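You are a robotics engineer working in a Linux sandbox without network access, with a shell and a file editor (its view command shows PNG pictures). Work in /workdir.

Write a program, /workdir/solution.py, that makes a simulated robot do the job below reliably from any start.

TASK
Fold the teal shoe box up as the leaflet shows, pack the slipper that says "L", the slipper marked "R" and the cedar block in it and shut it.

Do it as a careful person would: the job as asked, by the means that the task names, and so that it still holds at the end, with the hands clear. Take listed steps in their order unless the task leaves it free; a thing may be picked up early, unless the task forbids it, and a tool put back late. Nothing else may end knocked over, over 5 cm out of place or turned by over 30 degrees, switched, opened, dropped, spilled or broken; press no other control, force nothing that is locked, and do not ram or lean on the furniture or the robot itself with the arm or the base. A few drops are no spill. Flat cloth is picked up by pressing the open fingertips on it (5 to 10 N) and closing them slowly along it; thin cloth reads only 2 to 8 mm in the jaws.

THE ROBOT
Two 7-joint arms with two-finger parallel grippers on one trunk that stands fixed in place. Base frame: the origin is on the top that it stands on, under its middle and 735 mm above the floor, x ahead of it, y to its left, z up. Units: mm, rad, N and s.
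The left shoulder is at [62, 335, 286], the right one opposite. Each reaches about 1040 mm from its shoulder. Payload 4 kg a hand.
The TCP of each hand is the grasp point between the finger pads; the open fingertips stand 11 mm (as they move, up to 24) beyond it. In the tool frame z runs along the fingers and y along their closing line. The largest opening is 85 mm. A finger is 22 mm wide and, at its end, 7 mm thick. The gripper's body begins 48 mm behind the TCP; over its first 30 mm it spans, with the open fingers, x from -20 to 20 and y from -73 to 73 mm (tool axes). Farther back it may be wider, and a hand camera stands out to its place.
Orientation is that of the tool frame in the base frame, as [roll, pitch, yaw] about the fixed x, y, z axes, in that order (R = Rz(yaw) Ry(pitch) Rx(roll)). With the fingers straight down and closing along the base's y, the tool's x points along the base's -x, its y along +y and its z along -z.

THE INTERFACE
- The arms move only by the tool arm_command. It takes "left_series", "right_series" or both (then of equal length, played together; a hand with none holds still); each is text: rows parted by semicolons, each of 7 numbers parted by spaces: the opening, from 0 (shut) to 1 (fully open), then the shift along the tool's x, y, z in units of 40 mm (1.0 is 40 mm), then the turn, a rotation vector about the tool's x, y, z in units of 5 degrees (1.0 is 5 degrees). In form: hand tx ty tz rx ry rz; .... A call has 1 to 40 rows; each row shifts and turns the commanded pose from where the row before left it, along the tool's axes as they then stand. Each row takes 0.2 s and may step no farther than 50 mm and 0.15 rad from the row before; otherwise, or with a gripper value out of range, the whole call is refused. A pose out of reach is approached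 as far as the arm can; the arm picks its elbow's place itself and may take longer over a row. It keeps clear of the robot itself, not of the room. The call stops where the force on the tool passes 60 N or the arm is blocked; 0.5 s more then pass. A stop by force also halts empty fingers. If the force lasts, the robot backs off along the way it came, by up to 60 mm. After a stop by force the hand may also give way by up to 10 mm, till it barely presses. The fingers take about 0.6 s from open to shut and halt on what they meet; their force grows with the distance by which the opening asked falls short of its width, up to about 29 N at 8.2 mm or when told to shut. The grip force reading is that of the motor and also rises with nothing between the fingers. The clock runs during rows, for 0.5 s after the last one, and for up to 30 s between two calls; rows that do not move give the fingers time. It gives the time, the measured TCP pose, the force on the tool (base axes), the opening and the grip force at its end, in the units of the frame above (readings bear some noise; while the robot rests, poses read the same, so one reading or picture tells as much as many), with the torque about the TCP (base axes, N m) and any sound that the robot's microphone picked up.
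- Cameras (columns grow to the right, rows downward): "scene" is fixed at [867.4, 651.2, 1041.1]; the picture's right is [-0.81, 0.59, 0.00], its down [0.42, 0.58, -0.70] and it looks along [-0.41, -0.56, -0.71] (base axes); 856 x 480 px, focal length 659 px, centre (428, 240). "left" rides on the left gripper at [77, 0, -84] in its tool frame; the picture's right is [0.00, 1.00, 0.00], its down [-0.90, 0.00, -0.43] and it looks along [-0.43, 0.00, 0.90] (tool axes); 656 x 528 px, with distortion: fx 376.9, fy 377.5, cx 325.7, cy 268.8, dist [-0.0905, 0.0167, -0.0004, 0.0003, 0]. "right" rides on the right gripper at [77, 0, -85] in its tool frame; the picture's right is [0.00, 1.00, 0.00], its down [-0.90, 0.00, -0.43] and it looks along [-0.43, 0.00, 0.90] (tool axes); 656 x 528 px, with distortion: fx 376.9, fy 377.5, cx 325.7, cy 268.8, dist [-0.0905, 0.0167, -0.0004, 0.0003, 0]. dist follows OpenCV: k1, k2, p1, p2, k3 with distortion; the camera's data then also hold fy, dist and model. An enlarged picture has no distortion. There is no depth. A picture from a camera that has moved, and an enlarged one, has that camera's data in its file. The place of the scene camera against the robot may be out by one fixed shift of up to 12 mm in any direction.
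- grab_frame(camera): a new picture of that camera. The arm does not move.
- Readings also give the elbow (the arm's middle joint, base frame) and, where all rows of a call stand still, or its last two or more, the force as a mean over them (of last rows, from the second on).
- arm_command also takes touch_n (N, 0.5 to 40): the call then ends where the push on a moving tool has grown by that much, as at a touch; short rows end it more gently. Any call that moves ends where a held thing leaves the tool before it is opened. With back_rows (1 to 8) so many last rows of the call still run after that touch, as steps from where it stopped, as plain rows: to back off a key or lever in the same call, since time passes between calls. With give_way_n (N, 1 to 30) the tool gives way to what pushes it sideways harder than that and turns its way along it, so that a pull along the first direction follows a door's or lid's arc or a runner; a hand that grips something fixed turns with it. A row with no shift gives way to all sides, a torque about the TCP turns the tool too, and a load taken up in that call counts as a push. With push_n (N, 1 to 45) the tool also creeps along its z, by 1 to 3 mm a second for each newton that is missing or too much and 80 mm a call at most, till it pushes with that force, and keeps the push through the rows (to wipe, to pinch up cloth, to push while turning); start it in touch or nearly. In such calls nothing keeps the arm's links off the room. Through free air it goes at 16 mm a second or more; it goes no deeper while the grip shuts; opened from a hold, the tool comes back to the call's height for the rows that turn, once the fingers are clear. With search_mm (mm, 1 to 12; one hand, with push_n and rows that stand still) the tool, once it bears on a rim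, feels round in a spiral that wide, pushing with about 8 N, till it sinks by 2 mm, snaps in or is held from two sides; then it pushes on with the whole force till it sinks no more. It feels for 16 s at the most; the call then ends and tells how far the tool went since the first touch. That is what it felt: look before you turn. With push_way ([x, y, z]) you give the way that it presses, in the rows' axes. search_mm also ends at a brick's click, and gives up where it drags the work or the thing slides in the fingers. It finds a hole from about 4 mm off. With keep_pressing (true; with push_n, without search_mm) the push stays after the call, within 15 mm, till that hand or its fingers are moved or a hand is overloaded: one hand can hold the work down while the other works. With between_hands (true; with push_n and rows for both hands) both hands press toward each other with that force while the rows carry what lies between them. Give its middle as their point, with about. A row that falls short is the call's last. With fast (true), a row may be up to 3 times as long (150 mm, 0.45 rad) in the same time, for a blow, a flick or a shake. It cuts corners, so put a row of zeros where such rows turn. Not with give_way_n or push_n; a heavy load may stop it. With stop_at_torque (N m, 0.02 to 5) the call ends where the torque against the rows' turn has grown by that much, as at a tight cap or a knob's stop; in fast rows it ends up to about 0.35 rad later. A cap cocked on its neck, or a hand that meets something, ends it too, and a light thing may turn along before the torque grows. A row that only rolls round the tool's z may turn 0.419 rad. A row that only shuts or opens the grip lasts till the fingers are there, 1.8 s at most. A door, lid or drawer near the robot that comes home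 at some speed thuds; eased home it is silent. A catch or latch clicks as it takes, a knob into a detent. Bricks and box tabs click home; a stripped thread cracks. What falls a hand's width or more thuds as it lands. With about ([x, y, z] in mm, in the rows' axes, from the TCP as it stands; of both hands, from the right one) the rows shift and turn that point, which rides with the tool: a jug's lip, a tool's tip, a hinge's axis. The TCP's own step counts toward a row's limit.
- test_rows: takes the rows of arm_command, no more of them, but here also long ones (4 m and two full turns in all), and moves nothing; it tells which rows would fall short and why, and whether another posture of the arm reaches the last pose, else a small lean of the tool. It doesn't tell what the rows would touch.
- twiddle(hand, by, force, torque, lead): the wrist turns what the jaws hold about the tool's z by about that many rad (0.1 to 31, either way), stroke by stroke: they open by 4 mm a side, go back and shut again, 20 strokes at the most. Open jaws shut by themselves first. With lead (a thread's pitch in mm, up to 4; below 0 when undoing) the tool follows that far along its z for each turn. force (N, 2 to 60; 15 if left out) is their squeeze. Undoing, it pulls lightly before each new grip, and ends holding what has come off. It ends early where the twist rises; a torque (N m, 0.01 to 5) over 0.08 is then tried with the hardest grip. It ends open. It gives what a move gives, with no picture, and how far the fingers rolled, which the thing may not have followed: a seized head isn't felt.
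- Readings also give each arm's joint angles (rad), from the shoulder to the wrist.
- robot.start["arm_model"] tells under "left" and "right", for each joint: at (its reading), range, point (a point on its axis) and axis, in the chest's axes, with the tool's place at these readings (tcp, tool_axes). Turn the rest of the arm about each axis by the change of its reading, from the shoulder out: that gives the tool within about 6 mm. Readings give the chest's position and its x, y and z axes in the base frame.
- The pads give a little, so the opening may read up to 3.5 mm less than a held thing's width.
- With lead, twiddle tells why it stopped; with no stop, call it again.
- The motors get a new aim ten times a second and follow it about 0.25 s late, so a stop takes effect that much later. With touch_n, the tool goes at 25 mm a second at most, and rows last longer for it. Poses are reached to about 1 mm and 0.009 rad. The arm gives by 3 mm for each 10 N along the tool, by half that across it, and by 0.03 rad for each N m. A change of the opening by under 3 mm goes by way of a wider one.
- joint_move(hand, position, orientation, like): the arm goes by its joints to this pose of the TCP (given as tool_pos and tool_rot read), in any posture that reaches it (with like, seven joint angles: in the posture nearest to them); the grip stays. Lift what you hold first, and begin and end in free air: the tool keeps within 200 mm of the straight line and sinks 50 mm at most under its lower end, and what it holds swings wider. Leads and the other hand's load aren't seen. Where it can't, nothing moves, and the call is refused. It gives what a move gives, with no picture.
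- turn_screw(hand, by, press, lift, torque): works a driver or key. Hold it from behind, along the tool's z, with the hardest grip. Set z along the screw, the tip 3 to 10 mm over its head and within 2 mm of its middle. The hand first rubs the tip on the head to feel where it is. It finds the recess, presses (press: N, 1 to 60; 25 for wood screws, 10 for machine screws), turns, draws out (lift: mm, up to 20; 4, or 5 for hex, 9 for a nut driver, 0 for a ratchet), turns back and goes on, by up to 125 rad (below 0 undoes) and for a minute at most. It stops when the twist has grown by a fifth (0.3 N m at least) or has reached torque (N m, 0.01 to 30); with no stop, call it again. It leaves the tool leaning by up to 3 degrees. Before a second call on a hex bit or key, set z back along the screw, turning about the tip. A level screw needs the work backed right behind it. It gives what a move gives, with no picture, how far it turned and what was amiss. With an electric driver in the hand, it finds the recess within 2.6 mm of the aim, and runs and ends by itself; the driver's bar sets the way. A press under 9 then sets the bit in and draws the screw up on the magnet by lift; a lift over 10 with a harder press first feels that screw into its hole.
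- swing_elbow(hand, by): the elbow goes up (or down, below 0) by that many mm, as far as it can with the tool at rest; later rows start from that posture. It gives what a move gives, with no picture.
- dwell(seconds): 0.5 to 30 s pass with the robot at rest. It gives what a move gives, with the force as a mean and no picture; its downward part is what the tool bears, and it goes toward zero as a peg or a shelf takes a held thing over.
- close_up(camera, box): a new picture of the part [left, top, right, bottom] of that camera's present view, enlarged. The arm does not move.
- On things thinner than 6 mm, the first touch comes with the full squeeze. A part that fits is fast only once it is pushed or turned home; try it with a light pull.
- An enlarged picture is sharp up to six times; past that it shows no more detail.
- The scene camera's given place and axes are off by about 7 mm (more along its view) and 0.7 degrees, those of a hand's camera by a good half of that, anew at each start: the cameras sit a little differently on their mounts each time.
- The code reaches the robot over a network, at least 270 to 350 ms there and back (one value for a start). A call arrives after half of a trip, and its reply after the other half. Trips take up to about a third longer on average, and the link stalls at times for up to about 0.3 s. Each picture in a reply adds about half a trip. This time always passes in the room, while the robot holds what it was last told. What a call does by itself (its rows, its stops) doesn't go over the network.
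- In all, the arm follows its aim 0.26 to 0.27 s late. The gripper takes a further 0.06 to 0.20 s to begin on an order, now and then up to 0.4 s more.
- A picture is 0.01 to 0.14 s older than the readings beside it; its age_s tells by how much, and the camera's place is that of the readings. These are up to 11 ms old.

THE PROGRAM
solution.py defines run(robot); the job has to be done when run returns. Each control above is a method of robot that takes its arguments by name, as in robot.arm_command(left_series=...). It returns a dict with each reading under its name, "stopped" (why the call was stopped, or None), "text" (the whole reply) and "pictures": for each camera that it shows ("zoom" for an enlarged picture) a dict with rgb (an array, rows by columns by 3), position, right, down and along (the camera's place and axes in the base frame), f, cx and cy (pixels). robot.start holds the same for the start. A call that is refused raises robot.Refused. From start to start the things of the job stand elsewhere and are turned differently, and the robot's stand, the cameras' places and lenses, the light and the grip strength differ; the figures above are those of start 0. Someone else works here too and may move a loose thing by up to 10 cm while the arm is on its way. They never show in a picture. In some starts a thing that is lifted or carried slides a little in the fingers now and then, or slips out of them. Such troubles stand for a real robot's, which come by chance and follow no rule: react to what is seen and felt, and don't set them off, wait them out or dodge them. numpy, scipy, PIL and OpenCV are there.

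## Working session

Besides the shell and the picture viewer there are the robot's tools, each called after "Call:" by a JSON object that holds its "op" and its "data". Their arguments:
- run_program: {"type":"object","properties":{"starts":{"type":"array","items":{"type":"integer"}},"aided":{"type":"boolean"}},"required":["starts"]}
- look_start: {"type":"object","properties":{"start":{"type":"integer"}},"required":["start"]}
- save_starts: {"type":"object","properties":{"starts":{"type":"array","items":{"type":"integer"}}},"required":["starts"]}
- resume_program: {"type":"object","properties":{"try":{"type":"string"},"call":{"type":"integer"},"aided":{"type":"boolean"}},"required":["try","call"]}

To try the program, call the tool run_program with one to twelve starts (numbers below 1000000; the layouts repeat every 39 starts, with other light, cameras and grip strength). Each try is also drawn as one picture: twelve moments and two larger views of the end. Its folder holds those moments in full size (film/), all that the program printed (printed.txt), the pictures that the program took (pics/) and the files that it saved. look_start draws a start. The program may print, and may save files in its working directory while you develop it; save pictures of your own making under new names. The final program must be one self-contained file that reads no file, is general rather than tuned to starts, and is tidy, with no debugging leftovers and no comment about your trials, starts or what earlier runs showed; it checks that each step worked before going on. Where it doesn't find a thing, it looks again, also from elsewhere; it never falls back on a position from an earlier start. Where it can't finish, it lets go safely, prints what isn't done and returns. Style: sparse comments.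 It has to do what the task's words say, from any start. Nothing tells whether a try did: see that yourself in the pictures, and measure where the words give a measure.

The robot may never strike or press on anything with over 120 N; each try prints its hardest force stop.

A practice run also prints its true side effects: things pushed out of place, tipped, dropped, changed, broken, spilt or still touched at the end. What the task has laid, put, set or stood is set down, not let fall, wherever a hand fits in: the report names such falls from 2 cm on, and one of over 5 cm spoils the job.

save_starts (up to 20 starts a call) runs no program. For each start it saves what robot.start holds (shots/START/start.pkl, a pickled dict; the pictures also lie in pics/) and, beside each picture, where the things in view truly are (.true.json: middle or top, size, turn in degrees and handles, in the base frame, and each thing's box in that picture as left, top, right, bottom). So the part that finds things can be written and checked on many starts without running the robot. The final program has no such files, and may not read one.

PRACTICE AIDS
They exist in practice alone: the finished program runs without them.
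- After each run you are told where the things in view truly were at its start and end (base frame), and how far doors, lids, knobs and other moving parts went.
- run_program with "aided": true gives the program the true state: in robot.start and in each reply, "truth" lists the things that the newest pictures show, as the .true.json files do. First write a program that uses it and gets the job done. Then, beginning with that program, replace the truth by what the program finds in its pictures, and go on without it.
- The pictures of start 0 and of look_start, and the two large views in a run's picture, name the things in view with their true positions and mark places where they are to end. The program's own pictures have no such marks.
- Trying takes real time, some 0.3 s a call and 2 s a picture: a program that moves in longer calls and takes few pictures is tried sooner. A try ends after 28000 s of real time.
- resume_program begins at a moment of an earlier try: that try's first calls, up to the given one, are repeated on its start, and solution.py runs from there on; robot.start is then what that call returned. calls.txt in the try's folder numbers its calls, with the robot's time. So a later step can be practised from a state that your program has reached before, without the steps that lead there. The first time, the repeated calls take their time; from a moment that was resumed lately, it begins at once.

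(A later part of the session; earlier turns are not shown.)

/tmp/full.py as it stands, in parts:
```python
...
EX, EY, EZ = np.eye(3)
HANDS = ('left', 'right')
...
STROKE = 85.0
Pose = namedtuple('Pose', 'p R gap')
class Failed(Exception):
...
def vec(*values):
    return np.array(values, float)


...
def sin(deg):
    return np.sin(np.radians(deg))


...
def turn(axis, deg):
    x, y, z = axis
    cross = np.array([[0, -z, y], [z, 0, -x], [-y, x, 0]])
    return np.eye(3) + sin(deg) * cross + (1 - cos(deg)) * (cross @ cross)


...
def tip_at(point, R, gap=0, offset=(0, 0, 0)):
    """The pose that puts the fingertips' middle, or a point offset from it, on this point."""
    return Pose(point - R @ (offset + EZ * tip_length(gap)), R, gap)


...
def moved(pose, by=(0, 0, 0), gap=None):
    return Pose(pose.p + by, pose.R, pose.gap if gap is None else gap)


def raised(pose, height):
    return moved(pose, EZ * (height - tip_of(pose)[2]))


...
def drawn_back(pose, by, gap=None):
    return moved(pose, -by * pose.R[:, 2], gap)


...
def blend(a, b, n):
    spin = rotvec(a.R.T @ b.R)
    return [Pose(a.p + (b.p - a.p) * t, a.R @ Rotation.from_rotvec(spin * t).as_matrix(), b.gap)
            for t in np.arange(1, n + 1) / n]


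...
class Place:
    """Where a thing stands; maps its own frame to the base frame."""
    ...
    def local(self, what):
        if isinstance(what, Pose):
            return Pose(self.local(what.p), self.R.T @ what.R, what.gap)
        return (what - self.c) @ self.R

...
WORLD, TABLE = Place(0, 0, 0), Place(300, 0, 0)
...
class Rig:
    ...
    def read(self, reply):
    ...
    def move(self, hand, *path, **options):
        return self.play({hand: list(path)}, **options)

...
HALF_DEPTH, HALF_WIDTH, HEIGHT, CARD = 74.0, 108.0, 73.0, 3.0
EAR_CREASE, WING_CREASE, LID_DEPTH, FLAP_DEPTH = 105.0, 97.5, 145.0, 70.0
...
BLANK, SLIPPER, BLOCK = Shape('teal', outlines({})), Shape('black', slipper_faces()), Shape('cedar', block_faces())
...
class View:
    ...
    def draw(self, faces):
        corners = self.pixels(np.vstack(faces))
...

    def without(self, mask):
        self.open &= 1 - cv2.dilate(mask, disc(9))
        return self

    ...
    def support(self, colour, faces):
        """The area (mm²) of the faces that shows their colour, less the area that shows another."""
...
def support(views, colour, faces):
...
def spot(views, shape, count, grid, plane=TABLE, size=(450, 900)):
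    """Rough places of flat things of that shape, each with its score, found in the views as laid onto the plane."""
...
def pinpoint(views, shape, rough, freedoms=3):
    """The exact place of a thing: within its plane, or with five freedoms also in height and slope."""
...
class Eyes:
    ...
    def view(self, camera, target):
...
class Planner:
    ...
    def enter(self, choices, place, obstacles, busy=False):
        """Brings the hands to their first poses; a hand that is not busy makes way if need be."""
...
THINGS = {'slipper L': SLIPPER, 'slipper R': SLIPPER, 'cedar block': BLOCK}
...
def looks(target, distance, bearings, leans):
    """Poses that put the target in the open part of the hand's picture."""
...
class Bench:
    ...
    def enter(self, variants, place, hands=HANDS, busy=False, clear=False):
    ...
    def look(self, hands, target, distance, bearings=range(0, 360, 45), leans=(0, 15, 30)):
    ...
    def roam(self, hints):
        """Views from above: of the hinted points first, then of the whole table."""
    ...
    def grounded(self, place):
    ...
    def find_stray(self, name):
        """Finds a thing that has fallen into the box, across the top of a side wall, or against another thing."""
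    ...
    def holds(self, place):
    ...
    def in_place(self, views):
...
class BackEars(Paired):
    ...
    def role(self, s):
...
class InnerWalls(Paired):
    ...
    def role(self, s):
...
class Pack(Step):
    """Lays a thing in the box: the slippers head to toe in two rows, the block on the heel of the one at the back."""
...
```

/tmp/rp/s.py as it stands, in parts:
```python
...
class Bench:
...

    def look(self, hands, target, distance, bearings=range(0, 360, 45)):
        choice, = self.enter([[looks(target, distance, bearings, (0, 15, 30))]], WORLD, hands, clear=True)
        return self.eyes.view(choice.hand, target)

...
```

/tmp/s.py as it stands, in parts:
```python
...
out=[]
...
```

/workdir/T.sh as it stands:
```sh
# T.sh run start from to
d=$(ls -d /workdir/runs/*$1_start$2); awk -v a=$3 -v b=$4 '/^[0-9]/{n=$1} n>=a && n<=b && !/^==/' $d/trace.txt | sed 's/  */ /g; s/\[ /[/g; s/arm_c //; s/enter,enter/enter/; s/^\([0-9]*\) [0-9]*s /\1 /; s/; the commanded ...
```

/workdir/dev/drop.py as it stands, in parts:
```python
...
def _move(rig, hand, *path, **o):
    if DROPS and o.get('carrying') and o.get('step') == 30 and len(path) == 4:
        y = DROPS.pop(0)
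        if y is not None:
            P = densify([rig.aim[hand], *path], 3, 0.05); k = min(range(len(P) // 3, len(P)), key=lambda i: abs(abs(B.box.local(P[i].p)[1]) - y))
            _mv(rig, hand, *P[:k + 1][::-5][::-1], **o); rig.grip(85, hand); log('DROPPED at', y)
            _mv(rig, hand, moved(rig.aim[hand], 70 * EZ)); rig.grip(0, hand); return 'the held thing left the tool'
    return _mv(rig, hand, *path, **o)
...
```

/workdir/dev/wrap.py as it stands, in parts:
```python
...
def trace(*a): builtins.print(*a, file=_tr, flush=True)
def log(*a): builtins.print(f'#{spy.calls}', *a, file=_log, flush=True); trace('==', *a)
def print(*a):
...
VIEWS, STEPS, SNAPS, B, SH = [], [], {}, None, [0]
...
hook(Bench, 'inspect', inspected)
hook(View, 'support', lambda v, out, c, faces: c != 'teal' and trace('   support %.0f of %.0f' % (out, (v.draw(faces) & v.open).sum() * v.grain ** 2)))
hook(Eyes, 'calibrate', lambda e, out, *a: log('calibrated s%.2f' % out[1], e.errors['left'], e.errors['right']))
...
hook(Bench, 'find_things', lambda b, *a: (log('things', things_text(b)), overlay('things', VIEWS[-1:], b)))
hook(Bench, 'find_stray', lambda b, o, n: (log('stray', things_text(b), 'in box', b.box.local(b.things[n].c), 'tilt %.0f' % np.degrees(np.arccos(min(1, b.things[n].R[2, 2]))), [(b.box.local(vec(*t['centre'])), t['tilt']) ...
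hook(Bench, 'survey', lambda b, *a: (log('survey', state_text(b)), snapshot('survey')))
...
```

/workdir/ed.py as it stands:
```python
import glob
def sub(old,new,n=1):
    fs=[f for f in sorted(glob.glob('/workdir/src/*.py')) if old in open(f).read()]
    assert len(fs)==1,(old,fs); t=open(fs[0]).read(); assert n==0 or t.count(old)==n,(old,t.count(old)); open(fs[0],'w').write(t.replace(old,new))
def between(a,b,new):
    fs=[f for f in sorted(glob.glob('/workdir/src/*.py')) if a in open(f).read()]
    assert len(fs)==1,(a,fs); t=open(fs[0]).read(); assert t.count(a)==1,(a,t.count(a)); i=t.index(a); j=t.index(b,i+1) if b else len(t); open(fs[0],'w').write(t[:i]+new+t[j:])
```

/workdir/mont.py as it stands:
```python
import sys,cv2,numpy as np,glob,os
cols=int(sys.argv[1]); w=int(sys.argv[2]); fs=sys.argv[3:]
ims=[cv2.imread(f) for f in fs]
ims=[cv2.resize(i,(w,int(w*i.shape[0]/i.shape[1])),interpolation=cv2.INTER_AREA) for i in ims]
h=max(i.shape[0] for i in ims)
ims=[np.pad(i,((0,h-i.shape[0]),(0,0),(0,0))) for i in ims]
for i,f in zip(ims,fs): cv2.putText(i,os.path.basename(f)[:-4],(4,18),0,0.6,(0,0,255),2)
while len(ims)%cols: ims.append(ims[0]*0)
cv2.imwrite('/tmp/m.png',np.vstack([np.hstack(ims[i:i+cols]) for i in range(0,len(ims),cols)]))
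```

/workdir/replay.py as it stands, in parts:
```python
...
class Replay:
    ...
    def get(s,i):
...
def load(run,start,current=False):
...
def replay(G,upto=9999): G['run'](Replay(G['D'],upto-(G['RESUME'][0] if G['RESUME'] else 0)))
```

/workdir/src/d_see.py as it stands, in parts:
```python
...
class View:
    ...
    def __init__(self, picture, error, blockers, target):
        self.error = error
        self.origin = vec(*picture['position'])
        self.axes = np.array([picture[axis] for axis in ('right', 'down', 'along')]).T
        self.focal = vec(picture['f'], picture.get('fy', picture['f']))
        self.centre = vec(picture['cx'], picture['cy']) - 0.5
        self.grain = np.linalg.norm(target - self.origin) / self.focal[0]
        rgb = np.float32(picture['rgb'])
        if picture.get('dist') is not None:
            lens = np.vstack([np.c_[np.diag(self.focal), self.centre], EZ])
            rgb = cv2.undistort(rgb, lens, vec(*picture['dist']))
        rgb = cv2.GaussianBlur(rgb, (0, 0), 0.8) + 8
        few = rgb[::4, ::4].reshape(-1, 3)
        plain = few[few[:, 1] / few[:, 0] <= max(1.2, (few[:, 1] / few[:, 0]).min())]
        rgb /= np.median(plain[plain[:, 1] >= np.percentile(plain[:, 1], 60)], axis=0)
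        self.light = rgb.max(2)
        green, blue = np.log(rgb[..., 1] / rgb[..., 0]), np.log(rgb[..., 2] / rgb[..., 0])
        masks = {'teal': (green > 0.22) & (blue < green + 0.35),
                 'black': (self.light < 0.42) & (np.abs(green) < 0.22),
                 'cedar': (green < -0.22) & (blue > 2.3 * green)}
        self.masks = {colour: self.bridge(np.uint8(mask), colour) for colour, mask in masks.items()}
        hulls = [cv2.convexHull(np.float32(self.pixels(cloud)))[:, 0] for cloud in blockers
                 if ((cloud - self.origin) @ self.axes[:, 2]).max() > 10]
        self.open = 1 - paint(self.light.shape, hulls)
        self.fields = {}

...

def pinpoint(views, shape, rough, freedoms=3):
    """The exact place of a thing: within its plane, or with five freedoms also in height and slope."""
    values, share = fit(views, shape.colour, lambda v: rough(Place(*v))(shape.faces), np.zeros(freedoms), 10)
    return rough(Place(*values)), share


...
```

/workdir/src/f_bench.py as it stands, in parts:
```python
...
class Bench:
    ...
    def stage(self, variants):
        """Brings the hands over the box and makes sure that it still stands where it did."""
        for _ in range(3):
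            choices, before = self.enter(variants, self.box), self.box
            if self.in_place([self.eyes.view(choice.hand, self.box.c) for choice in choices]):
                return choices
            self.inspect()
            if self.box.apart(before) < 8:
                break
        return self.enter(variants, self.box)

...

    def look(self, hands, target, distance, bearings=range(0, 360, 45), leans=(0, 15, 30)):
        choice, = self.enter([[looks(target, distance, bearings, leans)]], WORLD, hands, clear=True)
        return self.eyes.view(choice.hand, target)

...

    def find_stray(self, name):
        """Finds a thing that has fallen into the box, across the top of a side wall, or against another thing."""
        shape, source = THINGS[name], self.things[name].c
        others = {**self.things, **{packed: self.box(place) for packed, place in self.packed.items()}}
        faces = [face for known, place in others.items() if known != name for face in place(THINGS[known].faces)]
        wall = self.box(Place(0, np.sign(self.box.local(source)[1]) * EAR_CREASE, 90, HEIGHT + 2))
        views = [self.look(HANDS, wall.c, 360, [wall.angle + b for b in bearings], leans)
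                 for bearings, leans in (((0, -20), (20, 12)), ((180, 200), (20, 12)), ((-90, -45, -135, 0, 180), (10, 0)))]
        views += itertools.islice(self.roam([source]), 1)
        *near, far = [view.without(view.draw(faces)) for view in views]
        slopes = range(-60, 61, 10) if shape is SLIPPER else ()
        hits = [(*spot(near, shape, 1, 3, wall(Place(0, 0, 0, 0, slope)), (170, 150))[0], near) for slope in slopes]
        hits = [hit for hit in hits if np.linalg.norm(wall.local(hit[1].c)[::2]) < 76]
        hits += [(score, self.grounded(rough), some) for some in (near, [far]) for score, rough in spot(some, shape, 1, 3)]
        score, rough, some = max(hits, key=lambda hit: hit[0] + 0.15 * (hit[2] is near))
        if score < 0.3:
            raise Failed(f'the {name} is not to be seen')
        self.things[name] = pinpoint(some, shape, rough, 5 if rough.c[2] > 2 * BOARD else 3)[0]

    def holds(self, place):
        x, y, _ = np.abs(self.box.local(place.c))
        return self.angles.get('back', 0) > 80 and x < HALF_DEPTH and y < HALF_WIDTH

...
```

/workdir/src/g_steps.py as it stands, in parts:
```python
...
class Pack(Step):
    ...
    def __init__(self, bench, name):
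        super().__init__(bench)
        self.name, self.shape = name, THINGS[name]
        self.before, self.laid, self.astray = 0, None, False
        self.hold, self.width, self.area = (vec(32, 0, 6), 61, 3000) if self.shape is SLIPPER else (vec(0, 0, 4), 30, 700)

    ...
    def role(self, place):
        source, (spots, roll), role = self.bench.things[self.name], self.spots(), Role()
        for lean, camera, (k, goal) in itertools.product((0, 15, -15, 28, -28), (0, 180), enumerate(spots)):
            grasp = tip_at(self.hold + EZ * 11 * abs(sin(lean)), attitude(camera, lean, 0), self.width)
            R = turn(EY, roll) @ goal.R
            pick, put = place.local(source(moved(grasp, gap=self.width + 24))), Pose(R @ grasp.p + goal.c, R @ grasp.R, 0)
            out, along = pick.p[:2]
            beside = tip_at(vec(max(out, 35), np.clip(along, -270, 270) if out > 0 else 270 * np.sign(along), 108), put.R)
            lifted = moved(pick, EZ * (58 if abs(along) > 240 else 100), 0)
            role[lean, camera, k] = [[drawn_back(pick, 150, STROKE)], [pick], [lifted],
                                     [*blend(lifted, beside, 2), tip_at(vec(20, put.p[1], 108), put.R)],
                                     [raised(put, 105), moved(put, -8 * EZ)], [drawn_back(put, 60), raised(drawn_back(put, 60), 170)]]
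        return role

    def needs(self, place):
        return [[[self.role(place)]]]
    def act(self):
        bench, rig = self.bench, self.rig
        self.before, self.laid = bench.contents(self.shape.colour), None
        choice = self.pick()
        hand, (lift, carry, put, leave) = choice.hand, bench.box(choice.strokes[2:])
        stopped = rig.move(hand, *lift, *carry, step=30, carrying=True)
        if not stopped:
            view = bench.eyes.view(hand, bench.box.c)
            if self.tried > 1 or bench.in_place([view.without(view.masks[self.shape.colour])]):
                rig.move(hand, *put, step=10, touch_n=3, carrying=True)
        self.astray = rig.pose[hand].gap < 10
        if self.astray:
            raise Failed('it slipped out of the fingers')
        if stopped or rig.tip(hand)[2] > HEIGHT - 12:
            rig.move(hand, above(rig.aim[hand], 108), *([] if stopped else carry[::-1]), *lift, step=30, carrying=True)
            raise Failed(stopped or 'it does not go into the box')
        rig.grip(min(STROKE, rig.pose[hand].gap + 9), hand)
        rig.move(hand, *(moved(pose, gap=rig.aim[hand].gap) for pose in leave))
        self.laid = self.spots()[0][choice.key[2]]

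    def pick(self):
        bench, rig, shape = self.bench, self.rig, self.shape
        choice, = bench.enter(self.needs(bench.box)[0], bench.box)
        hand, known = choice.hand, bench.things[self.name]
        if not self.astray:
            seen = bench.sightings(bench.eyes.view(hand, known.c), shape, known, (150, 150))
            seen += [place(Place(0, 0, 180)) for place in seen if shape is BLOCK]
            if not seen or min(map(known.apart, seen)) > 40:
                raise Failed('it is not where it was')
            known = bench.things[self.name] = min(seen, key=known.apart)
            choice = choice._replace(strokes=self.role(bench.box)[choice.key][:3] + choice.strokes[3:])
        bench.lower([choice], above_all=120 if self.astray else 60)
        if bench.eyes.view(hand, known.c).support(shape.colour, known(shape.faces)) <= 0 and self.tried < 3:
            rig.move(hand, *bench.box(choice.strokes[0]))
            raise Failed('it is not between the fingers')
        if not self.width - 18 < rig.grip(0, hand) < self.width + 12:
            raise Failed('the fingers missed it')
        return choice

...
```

View /tmp/m.png

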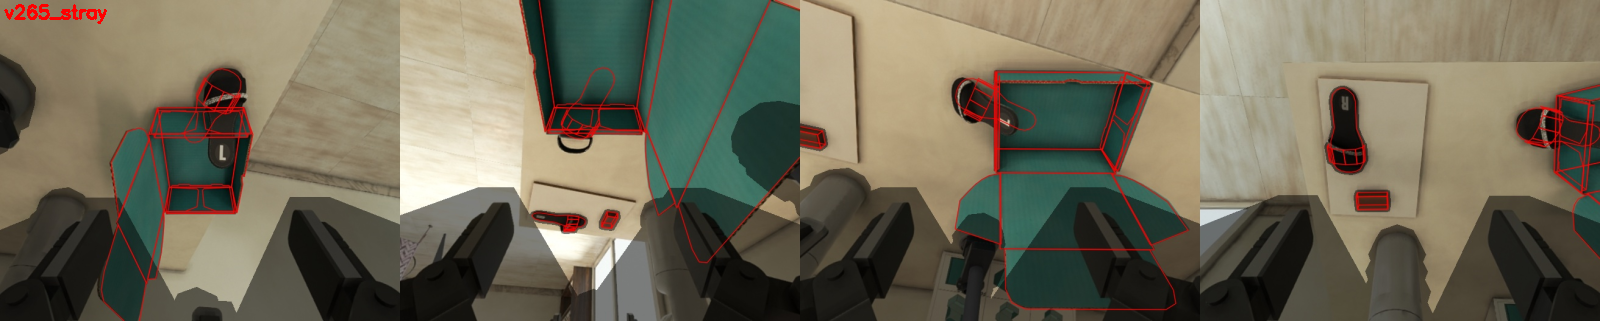

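```bash
cd /workdir && cat > /tmp/e.py <<'EOF'
exec(open('/workdir/ed.py').read())
between('    def find_stray(self','    def holds(self','''    def find_stray(self, name):
        """Finds a thing that has fallen: onto the table, into the box, or across the top of a side wall."""
        shape, source = THINGS[name], self.things[name].c
        others = {**self.things, **{packed: self.box(place) for packed, place in self.packed.items()}}
        faces = [face for known, place in others.items() if known != name for face in place(THINGS[known].faces)]
        wall = self.box(Place(0, np.sign(self.box.local(source)[1]) * EAR_CREASE, 90, HEIGHT + 2))
        views = [self.look(HANDS, wall.c, 360, [wall.angle + b for b in bearings])
                 for bearings in ((0, -20, 20), (-90, -60, -120, 90), (180, 200, 160))]
        views += itertools.islice(self.roam([source]), 1)
        views = [view.without(view.draw(faces)) for view in views]
        slopes = [wall(Place(0, 0, 0, 0, slope)) for slope in range(-70, 71, 10) if shape is SLIPPER]
        roughs = [(spot(views, shape, 1, 3, plane, (150, 150))[0][1], 5) for plane in slopes]
        roughs += [(self.grounded(rough), 3) for view in views
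                   for _, rough in spot([view], shape, 1, 3, Place(*view.target[:2], 0), (200, 280))]
        roughs.sort(key=lambda hit: -support(views, shape.colour, hit[0](shape.faces)))
        fits = [pinpoint(views, shape, *hit) for hit in roughs[:4]]
        place, share = max(fits, key=lambda found: support(views, shape.colour, found[0](shape.faces)))
        if share < 0.4:
            raise Failed(f'the {name} is not to be seen')
        self.things[name] = place

''')
sub('''    def look(self, hands, target, distance, bearings=range(0, 360, 45), leans=(0, 15, 30)):
        choice, = self.enter([[looks(target, distance, bearings, leans)]], WORLD, hands, clear=True)''','''    def look(self, hands, target, distance, bearings=range(0, 360, 45)):
        choice, = self.enter([[looks(target, distance, bearings, (0, 15, 30))]], WORLD, hands, clear=True)''')
sub('''        self.error = error
''','''        self.error, self.target = error, target
''')
EOF
python3 /tmp/e.py; sed -i "s/c != 'teal' and trace/c != 'teal' and sys._getframe(2).f_code.co_name == 'pick' and trace/" dev/wrap.py
cat > /tmp/a.py <<'EOF'
exec(open('/workdir/replay.py').read())
G=load(57,8,True); G['hook'](G['Bench'],'find_stray',lambda b,o,n:print(b.box.local(b.things[n].c),b.things[n].R[2],b.things[n].angle))
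pp=G['pinpoint']
def p2(v,s,r,f=3):
    o=pp(v,s,r,f)
    if len(v)>1: print(f,G['B'].box.local(r.c),r.R[2],'->',G['B'].box.local(o[0].c),'%.2f'%o[1],G['support'](v,s.colour,o[0](s.faces)))
    return o
G['pinpoint']=p2
replay(G,265)
EOF
python3 /tmp/a.py; tail -3 /tmp/rp/log.txt
```

```text
slipper L: it is not where it was
AssertionError: (31, 'grab_frame', 'joint_move')

#258 end 581s cpu 4
```

```bash
cd /workdir && cat > dev/onlyL.py <<'EOF'

_act = Pack.act
Pack.act = lambda s: _act(s) if s.name == 'slipper L' and s.tried < 5 else next(iter(()))
_pp = pinpoint
def pinpoint(v, s, r, f=3):
    o = _pp(v, s, r, f)
    if len(v) > 1: trace('   pin', f, B.box.local(r.c), r.R[2], '->', B.box.local(o[0].c), '%.2f %.0f' % (o[1], support(v, s.colour, o[0](s.faces))))
    return o
EOF
python3 mk.py 56 228 8 dev/onlyL.py
```

```text
runs/056_start8
```

Call:
{"op": "resume_program", "data": {"try": "056_start8", "call": 228, "aided": true}}

```text
start 8: the program ran to its end; ended at 774 s after 114 calls; force stops 0; side effects: none; picture: runs/058_start8/film.png
truly, at the start (base frame, mm): teal shoe box middle [299.0, -83.0, 2.0], turned 81.0 degrees; slipper middle [334.0, 324.0, 25.0], turned 178.0 degrees; teal shoe box inside top [295.0, -82.0, 3.0], turned 81.0 degrees; slipper middle [339.0, 418.0, 25.0], turned 175.0 degrees; cedar block middle [201.0, 378.0, 17.0], turned 91.0 degrees; teal shoe box right front ear middle [428.0, 38.0, 2.0], turned to -0.0 degrees (shut 90.0, open 0.0); teal shoe box right outer wall middle [321.0, 61.0, 2.0], turned to 0.0 degrees (shut 90.0, open 0.0); teal shoe box right wall top middle [327.0, 100.0, 2.0], turned to 0.0 degrees (shut 90.0, open 0.0); teal shoe box right inner wall middle [333.0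, 139.0, 2.0], turned to 0.0 degrees (shut 90.0, open 0.0); teal shoe box front wall middle [408.0, -99.0, 2.0], turned to 0.0 degrees (shut 90.0, open 0.0); white work board middle [291.0, 373.0, 4.0], turned 87.0 degrees; teal shoe box right back ear middle [212.0, 71.0, 2.0], turned to 0.0 degrees (shut 90.0, open 0.0); teal shoe box back wall middle [189.0, -66.0, 2.0], turned to -0.0 degrees (shut 90.0, open 0.0); teal shoe box right lid wing middle [99.0, 74.0, 2.0], turned to 0.0 degrees (shut 90.0, open 0.0); teal shoe box left front ear middle [386.0, -236.0, 2.0], turned to -0.0 degrees (shut 90.0, open 0.0); teal shoe box left outer wall middle [277.0, -226.0, 2.0], turned to 0.0 degrees (shut 90.0, open 0.0)
truly, at the end (base frame, mm): teal shoe box middle [344.0, 1.0, 2.0], turned 90.0 degrees; slipper middle [312.0, 0.0, 20.0], turned 90.0 degrees; teal shoe box inside top [340.0, 1.0, 3.0], turned 90.0 degrees; slipper middle [339.0, 418.0, 25.0], turned 175.0 degrees; cedar block middle [201.0, 378.0, 17.0], turned 91.0 degrees; teal shoe box tuck flap middle [249.0, 1.0, 251.0], turned to -0.0 degrees (shut 90.0, open 0.0); teal shoe box right lid wing middle [258.0, 126.0, 148.0], turned to 0.1 degrees (shut 90.0, open 0.0); teal shoe box left lid wing middle [257.0, -124.0, 148.0], turned to 0.1 degrees (shut 90.0, open 0.0); teal shoe box right wall top middle [344.0, 106.0, 74.0], turned to 94.7 degrees (shut 90.0, open 0.0); teal shoe box lid middle [258.0, 1.0, 147.0], turned to -0.5 degrees (shut 90.0, open 0.0); teal shoe box left wall top middle [343.0, -105.0, 74.0], turned to 94.7 degrees (shut 90.0, open 0.0); teal shoe box right front ear middle [385.0, 106.0, 37.0], turned to 89.6 degrees (shut 90.0, open 0.0); teal shoe box left front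 ear middle [384.0, -105.0, 37.0], turned to 89.6 degrees (shut 90.0, open 0.0); teal shoe box right outer wall middle [344.0, 109.0, 38.0], turned to 89.6 degrees (shut 90.0, open 0.0); teal shoe box left outer wall middle [343.0, -108.0, 38.0], turned to 89.6 degrees (shut 90.0, open 0.0); teal shoe box right inner wall middle [344.0, 102.0, 38.0], turned to 84.7 degrees (shut 90.0, open 0.0)
truly, parts that move: teal shoe box right front ear turns from 90 (shut) to 0 (open) degrees: -0 at the start, -0 to 89.6 on the way, 89.6 at the end; teal shoe box right outer wall turns from 90 (shut) to 0 (open) degrees: 0 at the start, 0 to 89.6 on the way, 89.6 at the end; teal shoe box right wall top turns from 90 (shut) to 0 (open) degrees: 0 at the start, 0 to 94.7 on the way, 94.7 at the end; teal shoe box right inner wall turns from 90 (shut) to 0 (open) degrees: 0 at the start, 0 to 84.7 on the way, 84.7 at the end; teal shoe box front wall turns from 90 (shut) to 0 (open) degrees: 0 at the start, 0 to 89 on the way, 89 at the end; teal shoe box right back ear turns from 90 (shut) to 0 (open) degrees: 0 at the start, 0 to 89.6 on the way, 89.6 at the end; teal shoe box back wall turns from 90 (shut) to 0 (open) degrees: -0 at the start, -0 to 85.5 on the way, 85.5 at the end; teal shoe box right lid wing turns from 90 (shut) to 0 (open) degrees: 0 at the start, 0 to 0.1 on the way, 0.1 at the end
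slipper L: it is not where it was
slipper L: it slipped out of the fingers
slipper L: it slipped out of the fingers
```

```bash
cd /workdir && cat runs/058_start8/log.txt | cut -c1-250 | head -14; grep "pin \|support" runs/058_start8/trace.txt | head -12;  grep -A12 "SLIPPER L 2" runs/058_start8/trace.txt | cut -c1-150
```

```text
#231   look s0.92 (355,-63,14.4) err(-1.6,-0.1,0.4) front=86/0 back=86/0 flap=4/0 fe+=90/90 be+=90/0 o+=90/90 t+=90/95 i+=90/85 fe-=90/90 be-=90/0 o-=90/90 t-=90/95 i-=90/0 in 1126 0
#234   look s0.92 (355,-63,14.4) err(-1.8,-0.1,0.4) in 1132 0
#234 535s SLIPPER L 1
#237 PRINT slipper L: it is not where it was @<lambda>:2028,act:1570,pick:1595
#244   look s0.93 (355,-63,14.4) err(-1.9,-0.2,0.4) be+=90/90 be-=90/90 in 1129 0
#266 stray L(358,64,101.4) e(2,-1,-1) R(339,418,-181.5) e(-0,0,-4) k(200,378,-89.1) e(0,1,-180) in box [ 34.2 121.5  56.8] tilt 49 [(array([ 35.7, 136. ,  67. ]), 50), (array([103.6, 469.6,  25. ]), 0)]
#266 597s SLIPPER L 2
#273 >> <lambda>,act stopped in row 9 (right hand): the held thing left the tool; the commanded pose is now the measured one
#273 PRINT slipper L: it slipped out of the fingers @<lambda>:2028,act:1579
#281   look s0.90 (355,-63,14.3) err(-1.7,0.2,0.3) front=86/88 back=86/86 i-=90/85 in 1200 0
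#292 stray L(355,58,98.4) e(-0,-2,-4) R(339,418,-181.5) e(-0,0,-4) k(200,378,-89.1) e(0,1,-180) in box [ 29.4 117.8  59.7] tilt 54 [(array([ 31.5, 132.6,  71. ]), 56), (array([103.5, 470.3,  25. ]), 0)]
#292 659s SLIPPER L 3
#298 >> <lambda>,act stopped in row 8 (right hand): the held thing left the tool; the commanded pose is now the measured one
#298 PRINT slipper L: it slipped out of the fingers @<lambda>:2028,act:1579
   pin 5 [ 36.  118.5  58.9] [-0.8 -0.1  0.6] -> [ 34.1 121.3  56.1] 0.87 19375
   pin 5 [ 36.  118.8  63.4] [-0.6 -0.1  0.8] -> [ 34.2 121.5  56.8] 0.88 19412
   pin 5 [ 33.  115.5  56.8] [-0.9  0.   0.5] -> [ 34.2 121.3  56.1] 0.85 19385
   pin 5 [ 36.  120.6  66. ] [-0.5 -0.1  0.9] -> [ 34.  121.5  56.6] 0.87 19381
   support 5482 of 5774
   pin 5 [ 30.  116.6  61.2] [-0.8 -0.1  0.6] -> [ 29.4 117.8  59.7] 0.88 14560
   pin 5 [ 30.  112.5  62. ] [-0.9 -0.1  0.5] -> [ 29.4 117.6  59.4] 0.87 14472
   pin 5 [ 27.  107.3  73.1] [-0.6 -0.1  0.8] -> [ 29.4 117.9  60.2] 0.85 14552
   pin 5 [ 30.  109.1  63.7] [-0.9  0.   0.3] -> [ 29.4 117.   59.1] 0.87 14272
   support 5288 of 5681
   pin 5 [ 27.  120.4  56.6] [-0.8 -0.1  0.6] -> [ 26.7 122.9  54.5] 0.86 15921
   pin 5 [ 27.  114.2  67.3] [-0.6 -0.1  0.8] -> [ 26.8 123.   55. ] 0.85 15871
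== 597s SLIPPER L 2
   enter [('right', (-28, 0, 0), 0.2)]
   enter [('left', (400, 150, 0), 0.3)]
267 601s arm_c <lambda>,act,pick,enter,enter,park,enter,travel l [177.3 515.7 340.4] g84.9 F[ 0.2 -0.3 -0.1]  
268 605s arm_c <lambda>,act,pick,enter,enter,travel r [ 31.9 206.6 189.1] g85.3 F[-0.3  0.1  0.2]  
269 607s arm_c <lambda>,act,pick,lower r [ 33.1 181.9 123. ] g85.3 F[-1.  -0.7  0.4]  
270 611s arm_c <lambda>,act,pick,lower r [ 37.6 153.1  47.6] g85.3 F[-0.4 -0.1 -0.2] {'touch_n': 8} 
   support 5482 of 5774
272 613s arm_c <lambda>,act,pick,grip r [ 37.5 151.3  41.2] g61.0 F[-0.5 -1.   2.9]  
273 616s arm_c <lambda>,act r [ 37.8 151.1 122. ] g0.0 F[ 2.3 -3.3 -1.3]  ['stopped in row 9 (right hand): the held thing left the tool; the commanded
== >> <lambda>,act stopped in row 9 (right hand): the held thing left the tool; the commanded pose is now the measured one
== PRINT slipper L: it slipped out of the fingers @<lambda>:2028,act:1579
274 617s arm_c withdraw,grip l [177.1 515.2 340.5] g84.9 F[0.  0.4 0.1]  
```

```bash
cd /workdir && cat > /tmp/a.py <<'EOF'
exec(open('/workdir/replay.py').read())
R=Replay('/workdir/runs/058_start8')
fs=[R.pic[i] for i in R.pic if R.rec[i-1][1].get('touch_n')==8]
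print(' '.join(fs))
EOF
python3 mont.py 3 500 $(python3 /tmp/a.py); grep -A14 "SLIPPER L [34]" runs/058_start8/trace.txt | grep -v "withdraw\|park\|PRINT\|>>" | sed 's/  */ /g' | cut -c1-130; tail -7 runs/058_start8/log.txt | cut -c1-220
```

```text
== 659s SLIPPER L 3
 enter [('right', (-28, 0, 0), 0.14)]
293 665s arm_c <lambda>,act,pick,enter,enter,travel r [ 26.4 214.9 180.5] g84.7 F[-0. -0.2 0.7] 
294 666s arm_c <lambda>,act,pick,lower r [ 29.7 188.5 130.3] g84.7 F[-0.2 -0.5 -0.9] 
295 671s arm_c <lambda>,act,pick,lower r [ 31.5 148.2 47.2] g84.7 F[-0.1 0.3 -0.2] {'touch_n': 8} 
 support 5288 of 5681
297 673s arm_c <lambda>,act,pick,grip r [ 31.1 145.2 40.6] g62.0 F[ 0.4 -0.2 0. ] 
298 676s arm_c <lambda>,act r [ 35.5 144.7 126.8] g0.1 F[ 2.5 -2.2 0.9] ['stopped in row 8 (right hand): the held thing left the t
 enter [('left', (65, 25), 0.29), ('right', (-65, 25), 0.29)]
302 686s arm_c review,inspect,enter,enter,travel r [ 40.4 -166.2 373.9] g85.3 F[ 0.7 -0.2 0. ] 
--
== 718s SLIPPER L 4
 enter [('right', (-28, 0, 0), 0.21)]
318 724s arm_c <lambda>,act,pick,enter,enter,travel r [ 24.4 205.7 183.6] g85.3 F[-0.5 0.8 0.1] 
319 725s arm_c <lambda>,act,pick,lower r [ 27.4 182.5 121. ] g85.3 F[0.2 0.8 0.4] 
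320 729s arm_c <lambda>,act,pick,lower r [ 29.3 155.4 44.1] g85.3 F[ 0.3 0.3 -0.7] {'touch_n': 8} 
 support 5257 of 5723
322 732s arm_c <lambda>,act,pick,grip r [ 29.5 153.4 37.6] g62.1 F[-0.3 -0.1 -0.6] 
323 736s arm_c <lambda>,act r [ 19.9 18. 112.1] g62.1 F[ 0.5 0.2 -0.2] 
325 744s arm_c <lambda>,act r [-28.5 32.4 22.4] g62.1 F[-0. -0.6 1.5] {'touch_n': 3} ["stopped in row 16 (right hand): the force o
326 745s arm_c <lambda>,act,grip r [-27.7 31.2 24.8] g71.6 F[-0.4 -1. 0. ] 
327 747s arm_c <lambda>,act r [-10.1 3.7 177.1] g71.6 F[-0.1 -0.1 0.2] 
 enter [('left', (65, 25), 0.29), ('right', (-65, 25), 0.29)]
328 752s arm_c review,inspect,enter,enter l [ 38.4 168.9 373. ] g84.9 F[ 0.6 -0. -0.2] r [ 40.3 -167.6 374. ] g85.1 F[ 0.3 -0.4 0.
329 754s joint review,inspect,enter,enter,arrive,jump r [ 38.9 -168.6 373.9] g85.1 F[-0. -0.2 0. ] 
 refined (352,-66,14.3) moved 4.0 share 0.94
#306   look s0.92 (356,-64,14.1) err(-1.5,-0.1,0.1) in 1054 0
#317 stray L(352,61,100.1) e(0,-2,-2) R(339,418,-181.5) e(-0,0,-4) k(200,378,-89.1) e(0,1,-180) in box [ 26.7 122.9  54.5] tilt 48 [(array([ 28.5, 136.7,  67. ]), 50), (array([101.2, 472. ,  25. ]), 0)]
#317 718s SLIPPER L 4
#331   look s0.94 (352,-66,14.3) err(-1.6,0.8,0.3) in 4361 0
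#331 SHIFT to (345,0,0.0)
#342   look s0.97 (342,1,-0.2) err(-1.5,-0.2,-0.2) in 4366 0
#342 end 772s cpu 9
```

View /tmp/m.png

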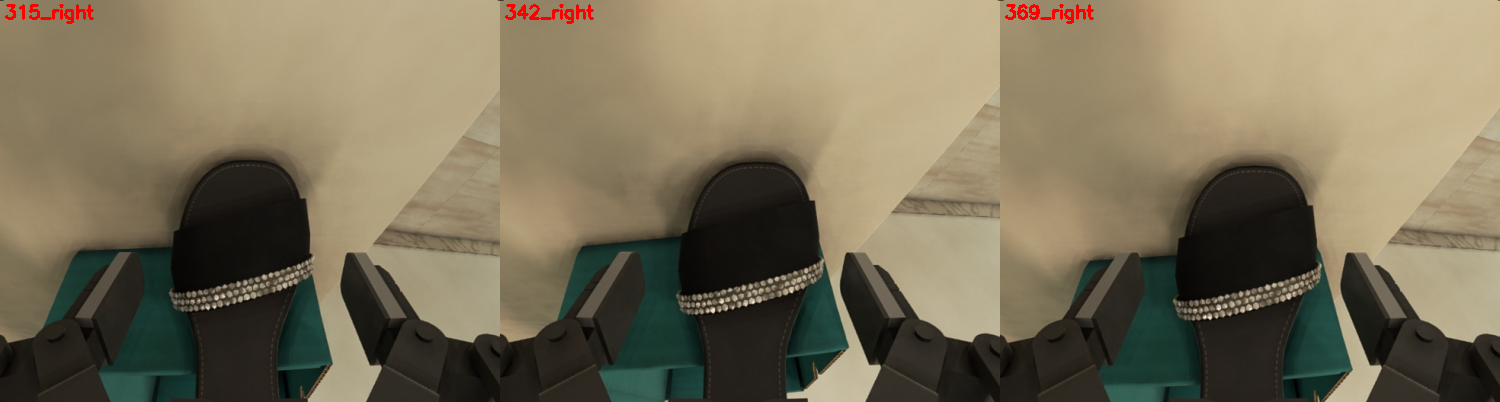

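```bash
cd /workdir && cat > /tmp/e.py <<'EOF'
exec(open('/workdir/ed.py').read())
sub("(vec(32, 0, 6), 61, 3000)","(vec(34, 0, 4), 61, 3000)")
sub("tip_at(self.hold + EZ * 11 * abs(sin(lean)), attitude","tip_at(self.hold + 11 * vec(-sin(lean), 0, abs(sin(lean))), attitude")
EOF
python3 /tmp/e.py; echo "DROPS=[100,None,60,None,85]" > dev/d1.py; python3 mk.py 56 212 8 dev/drop.py dev/d1.py
cat > K.sh <<'EOF'
for d in $(ls -dt /workdir/runs/* | head -${1:-1}); do echo "== $d"; sed -n '/SLIPPER L/,$p' $d/log.txt | grep -v ">> " | sed 's/ @.*//; s/ err([^)]*)//; s/ [a-z]*[+-]=[-0-9/]*//g; s/array//g; s/  */ /g; s/stray .* in box/stray/' | cut -c1-190; done
EOF
```

```text
runs/056_start8
```

Call:
{"op": "resume_program", "data": {"try": "056_start8", "call": 212, "aided": true}}

```text
start 8: the program ran to its end; ended at 1068 s after 264 calls; force stops 0; side effects: party sandal l was dropped, not set down; slipper was let fall 11 cm into its place; slipper was let fall 3 cm into its place; picture: runs/059_start8/film.png
truly, at the start (base frame, mm): teal shoe box middle [299.0, -83.0, 2.0], turned 81.0 degrees; slipper middle [334.0, 324.0, 25.0], turned 178.0 degrees; teal shoe box inside top [295.0, -82.0, 3.0], turned 81.0 degrees; slipper middle [339.0, 418.0, 25.0], turned 175.0 degrees; cedar block middle [201.0, 378.0, 17.0], turned 91.0 degrees; teal shoe box right front ear middle [428.0, 38.0, 2.0], turned to -0.0 degrees (shut 90.0, open 0.0); teal shoe box right outer wall middle [321.0, 61.0, 2.0], turned to 0.0 degrees (shut 90.0, open 0.0); teal shoe box right wall top middle [327.0, 100.0, 2.0], turned to 0.0 degrees (shut 90.0, open 0.0); teal shoe box right inner wall middle [333.0, 139.0, 2.0], turned to 0.0 degrees (shut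 90.0, open 0.0); teal shoe box front wall middle [408.0, -99.0, 2.0], turned to 0.0 degrees (shut 90.0, open 0.0); white work board middle [291.0, 373.0, 4.0], turned 87.0 degrees; teal shoe box right back ear middle [212.0, 71.0, 2.0], turned to 0.0 degrees (shut 90.0, open 0.0); teal shoe box back wall middle [189.0, -66.0, 2.0], turned to -0.0 degrees (shut 90.0, open 0.0); teal shoe box right lid wing middle [99.0, 74.0, 2.0], turned to 0.0 degrees (shut 90.0, open 0.0); teal shoe box left front ear middle [386.0, -236.0, 2.0], turned to -0.0 degrees (shut 90.0, open 0.0); teal shoe box left outer wall middle [277.0, -226.0, 2.0], turned to 0.0 degrees (shut 90.0, open 0.0)
truly, at the end (base frame, mm): teal shoe box middle [361.0, -50.0, 2.0], turned 105.0 degrees; slipper middle [380.0, -21.0, 20.0], turned 110.0 degrees; teal shoe box inside top [357.0, -51.0, 3.0], turned 105.0 degrees; slipper middle [368.0, 54.0, 94.0], turned -80.0 degrees; cedar block middle [201.0, 377.0, 17.0], turned 91.0 degrees; teal shoe box tuck flap middle [269.0, -74.0, 251.0], turned to -0.0 degrees (shut 90.0, open 0.0); teal shoe box left lid wing middle [310.0, -193.0, 148.0], turned to 0.1 degrees (shut 90.0, open 0.0); teal shoe box right lid wing middle [245.0, 48.0, 148.0], turned to 0.1 degrees (shut 90.0, open 0.0); teal shoe box lid middle [278.0, -72.0, 147.0], turned to -0.5 degrees (shut 90.0, open 0.0); teal shoe box left wall top middle [388.0, -151.0, 74.0], turned to 94.7 degrees (shut 90.0, open 0.0); teal shoe box right wall top middle [333.0, 52.0, 74.0], turned to 94.7 degrees (shut 90.0, open 0.0); teal shoe box left back ear middle [347.0, -162.0, 39.0], turned to 89.6 degrees (shut 90.0, open 0.0); teal shoe box left outer wall middle [389.0, -155.0, 38.0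], turned to 89.6 degrees (shut 90.0, open 0.0); teal shoe box left inner wall middle [387.0, -148.0, 38.0], turned to 84.7 degrees (shut 90.0, open 0.0); teal shoe box right outer wall middle [333.0, 55.0, 38.0], turned to 89.6 degrees (shut 90.0, open 0.0); teal shoe box right inner wall middle [334.0, 48.0, 38.0], turned to 84.7 degrees (shut 90.0, open 0.0)
truly, parts that move: teal shoe box right front ear turns from 90 (shut) to 0 (open) degrees: -0 at the start, -78.8 to 167.3 on the way, 89.6 at the end; teal shoe box right outer wall turns from 90 (shut) to 0 (open) degrees: 0 at the start, 0 to 90 on the way, 89.6 at the end; teal shoe box right wall top turns from 90 (shut) to 0 (open) degrees: 0 at the start, 0 to 155.3 on the way, 94.7 at the end; teal shoe box right inner wall turns from 90 (shut) to 0 (open) degrees: 0 at the start, 0 to 106.3 on the way, 84.7 at the end; teal shoe box front wall turns from 90 (shut) to 0 (open) degrees: 0 at the start, 0 to 162.1 on the way, 88 at the end; teal shoe box right back ear turns from 90 (shut) to 0 (open) degrees: 0 at the start, 0 to 170.6 on the way, 89.6 at the end; teal shoe box back wall turns from 90 (shut) to 0 (open) degrees: -0 at the start, -0.4 to 90.5 on the way, 85.5 at the end; teal shoe box right lid wing turns from 90 (shut) to 0 (open) degrees: 0 at the start, 0 to 0.1 on the way, 0.1 at the end
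slipper L: it slipped out of the fingers
slipper L: it does not go into the box
slipper L: it slipped out of the fingers
slipper R: it does not go into the box
slipper R: it slipped out of the fingers
slipper R: a hand met something on its way down
slipper R: a hand met something on its way down
slipper R: a hand met something on its way down
slipper R: a hand met something on its way down
slipper R: a hand met something on its way down
Stopped, as 7 attempts have failed. Not done: slipper R, cedar block, tuck flap, shutting the lid.
```

```bash
cd /workdir && sh K.sh
```

```text
== /workdir/runs/059_start8
#218 499s SLIPPER L 
#227 DROPPED at 100
#229 PRINT slipper L: it slipped out of the fingers
#235 look s0.92 (355,-61,14.7) front=86/88 back=86/86 in 3223 0
#245 stray [27.7 75.1 48.6] tilt 40 [(([27. , 63.8, 65. ]), 41), (([105.8, 467. , 25. ]), 0)]
#245 562s SLIPPER L 1
#253 PRINT slipper L: it does not go into the box
#262 look s0.92 (356,-60,14.2) in 3350 0
#288 stray [29. 73.8 49.5] tilt 40 [(([28.9, 62.6, 64. ]), 40), (([100.6, 467.4, 25. ]), 0)]
#288 654s SLIPPER L 2
#295 DROPPED at 60
#297 PRINT slipper L: it slipped out of the fingers
#303 look s0.95 (357,-59,13.9) in 4374 0
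#314 stray [27.3 21.8 0. ] tilt 0 [(([26.7, 22.1, 20. ]), 0), (([ 96.6, 467.4, 25. ]), 0)]
#314 712s SLIPPER R 
#324 PRINT slipper R: it does not go into the box
#333 look s0.95 (357,-59,13.9) in 4349 0
#336 things R(341,419,172.2) e(0,2,-0) k(200,377,-87.7) e(-1,1,179)
#336 762s SLIPPER R 1
#345 DROPPED at 85
#347 PRINT slipper R: it slipped out of the fingers
#353 look s0.88 (357,-59,13.8) in 5784 0
#363 stray [ 33.4 109.1 81.7] tilt 36 [(([26.7, 22.4, 20. ]), 0), (([35.1, 98.5, 95. ]), 40)]
#363 819s SLIPPER R 2
#366 PRINT slipper R: a hand met something on its way down
#374 look s0.88 (355,-58,14.4) in 5731 0
#384 stray [ 33.9 108.9 81.2] tilt 36 [(([27.1, 23. , 20. ]), 0), (([35. , 98.4, 95. ]), 40)]
#384 865s SLIPPER R 3
#388 PRINT slipper R: a hand met something on its way down
#396 look s0.90 (355,-56,14.9) in 5804 0
#406 stray [ 33.8 110. 78.7] tilt 38 [(([26.2, 22.1, 20. ]), 0), (([35.1, 98.4, 94. ]), 39)]
#406 913s SLIPPER R 4
#410 PRINT slipper R: a hand met something on its way down
#418 look s0.88 (359,-53,14.1) in 5895 0
#428 stray [ 34.1 108.5 80.4] tilt 36 [(([27. , 22.7, 20. ]), 0), (([35.8, 98.9, 94. ]), 39)]
#428 962s SLIPPER R 5
#432 PRINT slipper R: a hand met something on its way down
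#440 look s0.90 (360,-51,14.7) in 5818 0
#450 stray [ 33.9 108.4 80.3] tilt 36 [(([26.9, 22.7, 20. ]), 0), (([35.3, 98.1, 94. ]), 39)]
#450 1012s SLIPPER R 6
#454 PRINT slipper R: a hand met something on its way down
#462 look s0.88 (360,-50,15.0) in 5801 0
#472 stray [ 33.5 108. 80.2] tilt 35 [(([26.9, 22.4, 20. ]), 0), (([34.7, 98. , 94. ]), 39)]
#472 PRINT Stopped, as 7 attempts have failed. Not done: slipper R, cedar block, tuck flap, shutting the lid.
#476 end 1068s cpu 22
```

```bash
cd /workdir && sh T.sh 059 8 250 253; sh T.sh 059 8 321 324; sh T.sh 059 8 363 366; cat > /tmp/a.py <<'EOF'
exec(open('/workdir/replay.py').read())
R=Replay('/workdir/runs/059_start8')
print(' '.join(R.pic[i] for i in R.pic if i+212 in (251,252,322,323)))
EOF
python3 mont.py 3 500 $(python3 /tmp/a.py)
```

```text
250 act,pick,grip r [28.2 98.3 73.6] g63.0 F[0.9 0.9 0. ] 
251 act,_move r [23.2 35.3 114.4] g63.0 F[0.2 0.4 -1.2] 
 refined (355,-61,14.7) moved 0.0 share 0.00
253 act,_move r [27. 97.8 173.6] g63.0 F[-0.5 0.6 -0.5] 
321 act,pick,grip l [61.8 481.6 15.4] g62.6 F[-0.3 0.5 3.2] 
322 act,_move l [22.4 -29.6 111.2] g61.6 F[0.6 0.1 -0.7] 
 refined (356,-60,13.8) moved 1.7 share 0.13
324 act,_move l [63.2 480. 73.1] g60.8 F[0.1 0.3 -1.3] 
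364 act,pick,enter,travel,_move r [32.3 -15.8 189.2] g85.0 F[0.2 0.6 -0.2] 
365 act,pick,lower r [30.9 32. 125. ] g85.0 F[-0.2 0.5 -0.1] 
366 act,pick,lower r [33.4 67. 81.1] g85.8 F[-1.4 -0.9 1.6] {'touch_n': 8} ["stopped in row 6 (right hand): touch
```

View /tmp/m.png

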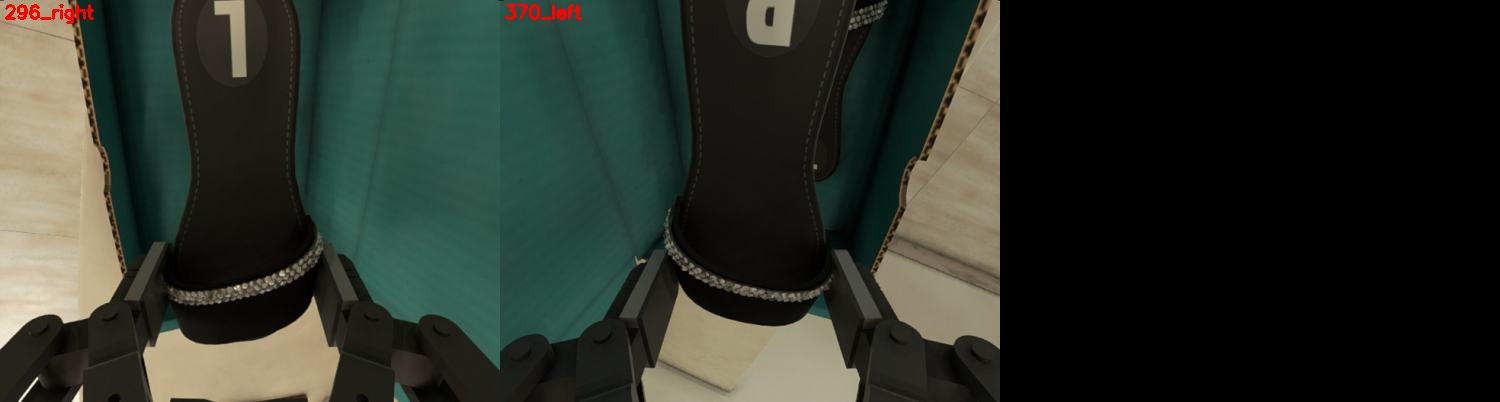

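```bash
cd /workdir && cat > /tmp/a.py <<'EOF'
exec(open('/workdir/replay.py').read())
import sys,multiprocessing,io,contextlib
def one(s):
    G=load(56,s); out=[]
    def h(b,o,cams):
        if sys._getframe(2).f_code.co_name!='act': return
        v=G['VIEWS'][-1]; r=[]
        op=v.open&(1-v.masks['black'])&(1-v.masks['cedar']*(len(b.packed)==2))
        for d in ((0,0),(20,0),(-20,0),(0,30),(0,-30)):
            f=[x+b.box.R@G['vec'](*d,0) for x in b.faces()]
            r.append(100*((v.draw(f)!=v.masks['teal'])&op).sum()/op.sum())
        out.append('/'.join('%.0f'%x for x in r))
    G['hook'](G['Bench'],'in_place',h)
    with contextlib.redirect_stdout(io.StringIO()): replay(G)
    return s,out
with multiprocessing.Pool(2) as p:
    for s,o in p.imap(one,[4,5,8,48,49,50,20,21,22,23]): print(s,*o)
EOF
python3 /tmp/a.py
```

```text
4 1/9/9/20/17 2/12/7/3/3 2/12/7/2/4
5 0/14/11/1/0 3/12/9/3/4 1/15/12/1/1
8 2/13/18/2/2
48 2/13/11/15/23 2/7/5/18/21 1/10/8/17/19
49 1/11/8/19/18 2/7/4/18/22 1/11/7/18/22
50 2/13/13/12/27 2/9/7/24/7 1/15/11/1/1
20 2/13/12/15/24 2/7/4/18/23 1/10/7/16/20
21 3/13/8/22/18 5/15/11/5/6 0/13/14/1/1
22 2/15/17/2/3 0/14/12/1/0 4/14/13/5/5 0/9/8/17/17
23 3/14/10/20/21 3/7/6/19/20 4/18/10/4/5
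```

```bash
cd /workdir && cat > /tmp/e.py <<'EOF'
exec(open('/workdir/ed.py').read())
sub('''        if not stopped:
            view = bench.eyes.view(hand, bench.box.c)
            if self.tried > 1 or bench.in_place([view.without(view.masks[self.shape.colour])]):
                rig.move(hand, *put, step=10, touch_n=3, carrying=True)
''','''        if not stopped and (self.tried > 1 or self.over_box(hand)):
            rig.move(hand, *put, step=10, touch_n=3, carrying=True)
''')
sub('''    def pick(self):''','''    def over_box(self, hand):
        view = self.bench.eyes.view(hand, self.bench.box.c)
        beside = view.without(view.masks[self.shape.colour]).open > 0
        return (view.draw(self.bench.faces()) != view.masks['teal'])[beside].sum() <= 0.1 * beside.sum()

    def pick(self):''')
between('''            R = turn(EY, roll) @ goal.R''','''        return role

    def needs''','''            R, level = turn(EY, roll) @ goal.R, turn(EY, 8) @ goal.R @ grasp.R
            pick = place.local(source(moved(grasp, gap=self.width + 24 - 6 * self.astray)))
            put = Pose(R @ grasp.p + goal.c, R @ grasp.R, 0)
            out, along = pick.p[:2]
            lifted = moved(pick, EZ * (58 if abs(along) > 240 else 100), 0)
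            beside = tip_at(vec(max(out, 35), np.clip(along, -270, 270) if out > -10 else 270 * np.sign(along), 108), level)
            across = [tip_at(vec(8, y, 108), level) for y in (np.clip(along, -170, 170), put.p[1])]
            role[lean, camera, k] = [[drawn_back(pick, 150, STROKE)], [pick], [lifted], blend(lifted, beside, 2) + across,
                                     [raised(put, 105), moved(put, -8 * EZ)], [drawn_back(put, 60), raised(drawn_back(put, 60), 170)]]
''')
EOF
python3 /tmp/e.py; sed -i 's/len(path) == 4:/len(path) == 5:/' dev/drop.py; echo "DROPS=[85,None,50,None,85]" > dev/d1.py; python3 mk.py 56 212 8 dev/drop.py dev/d1.py
```

```text
runs/056_start8
```

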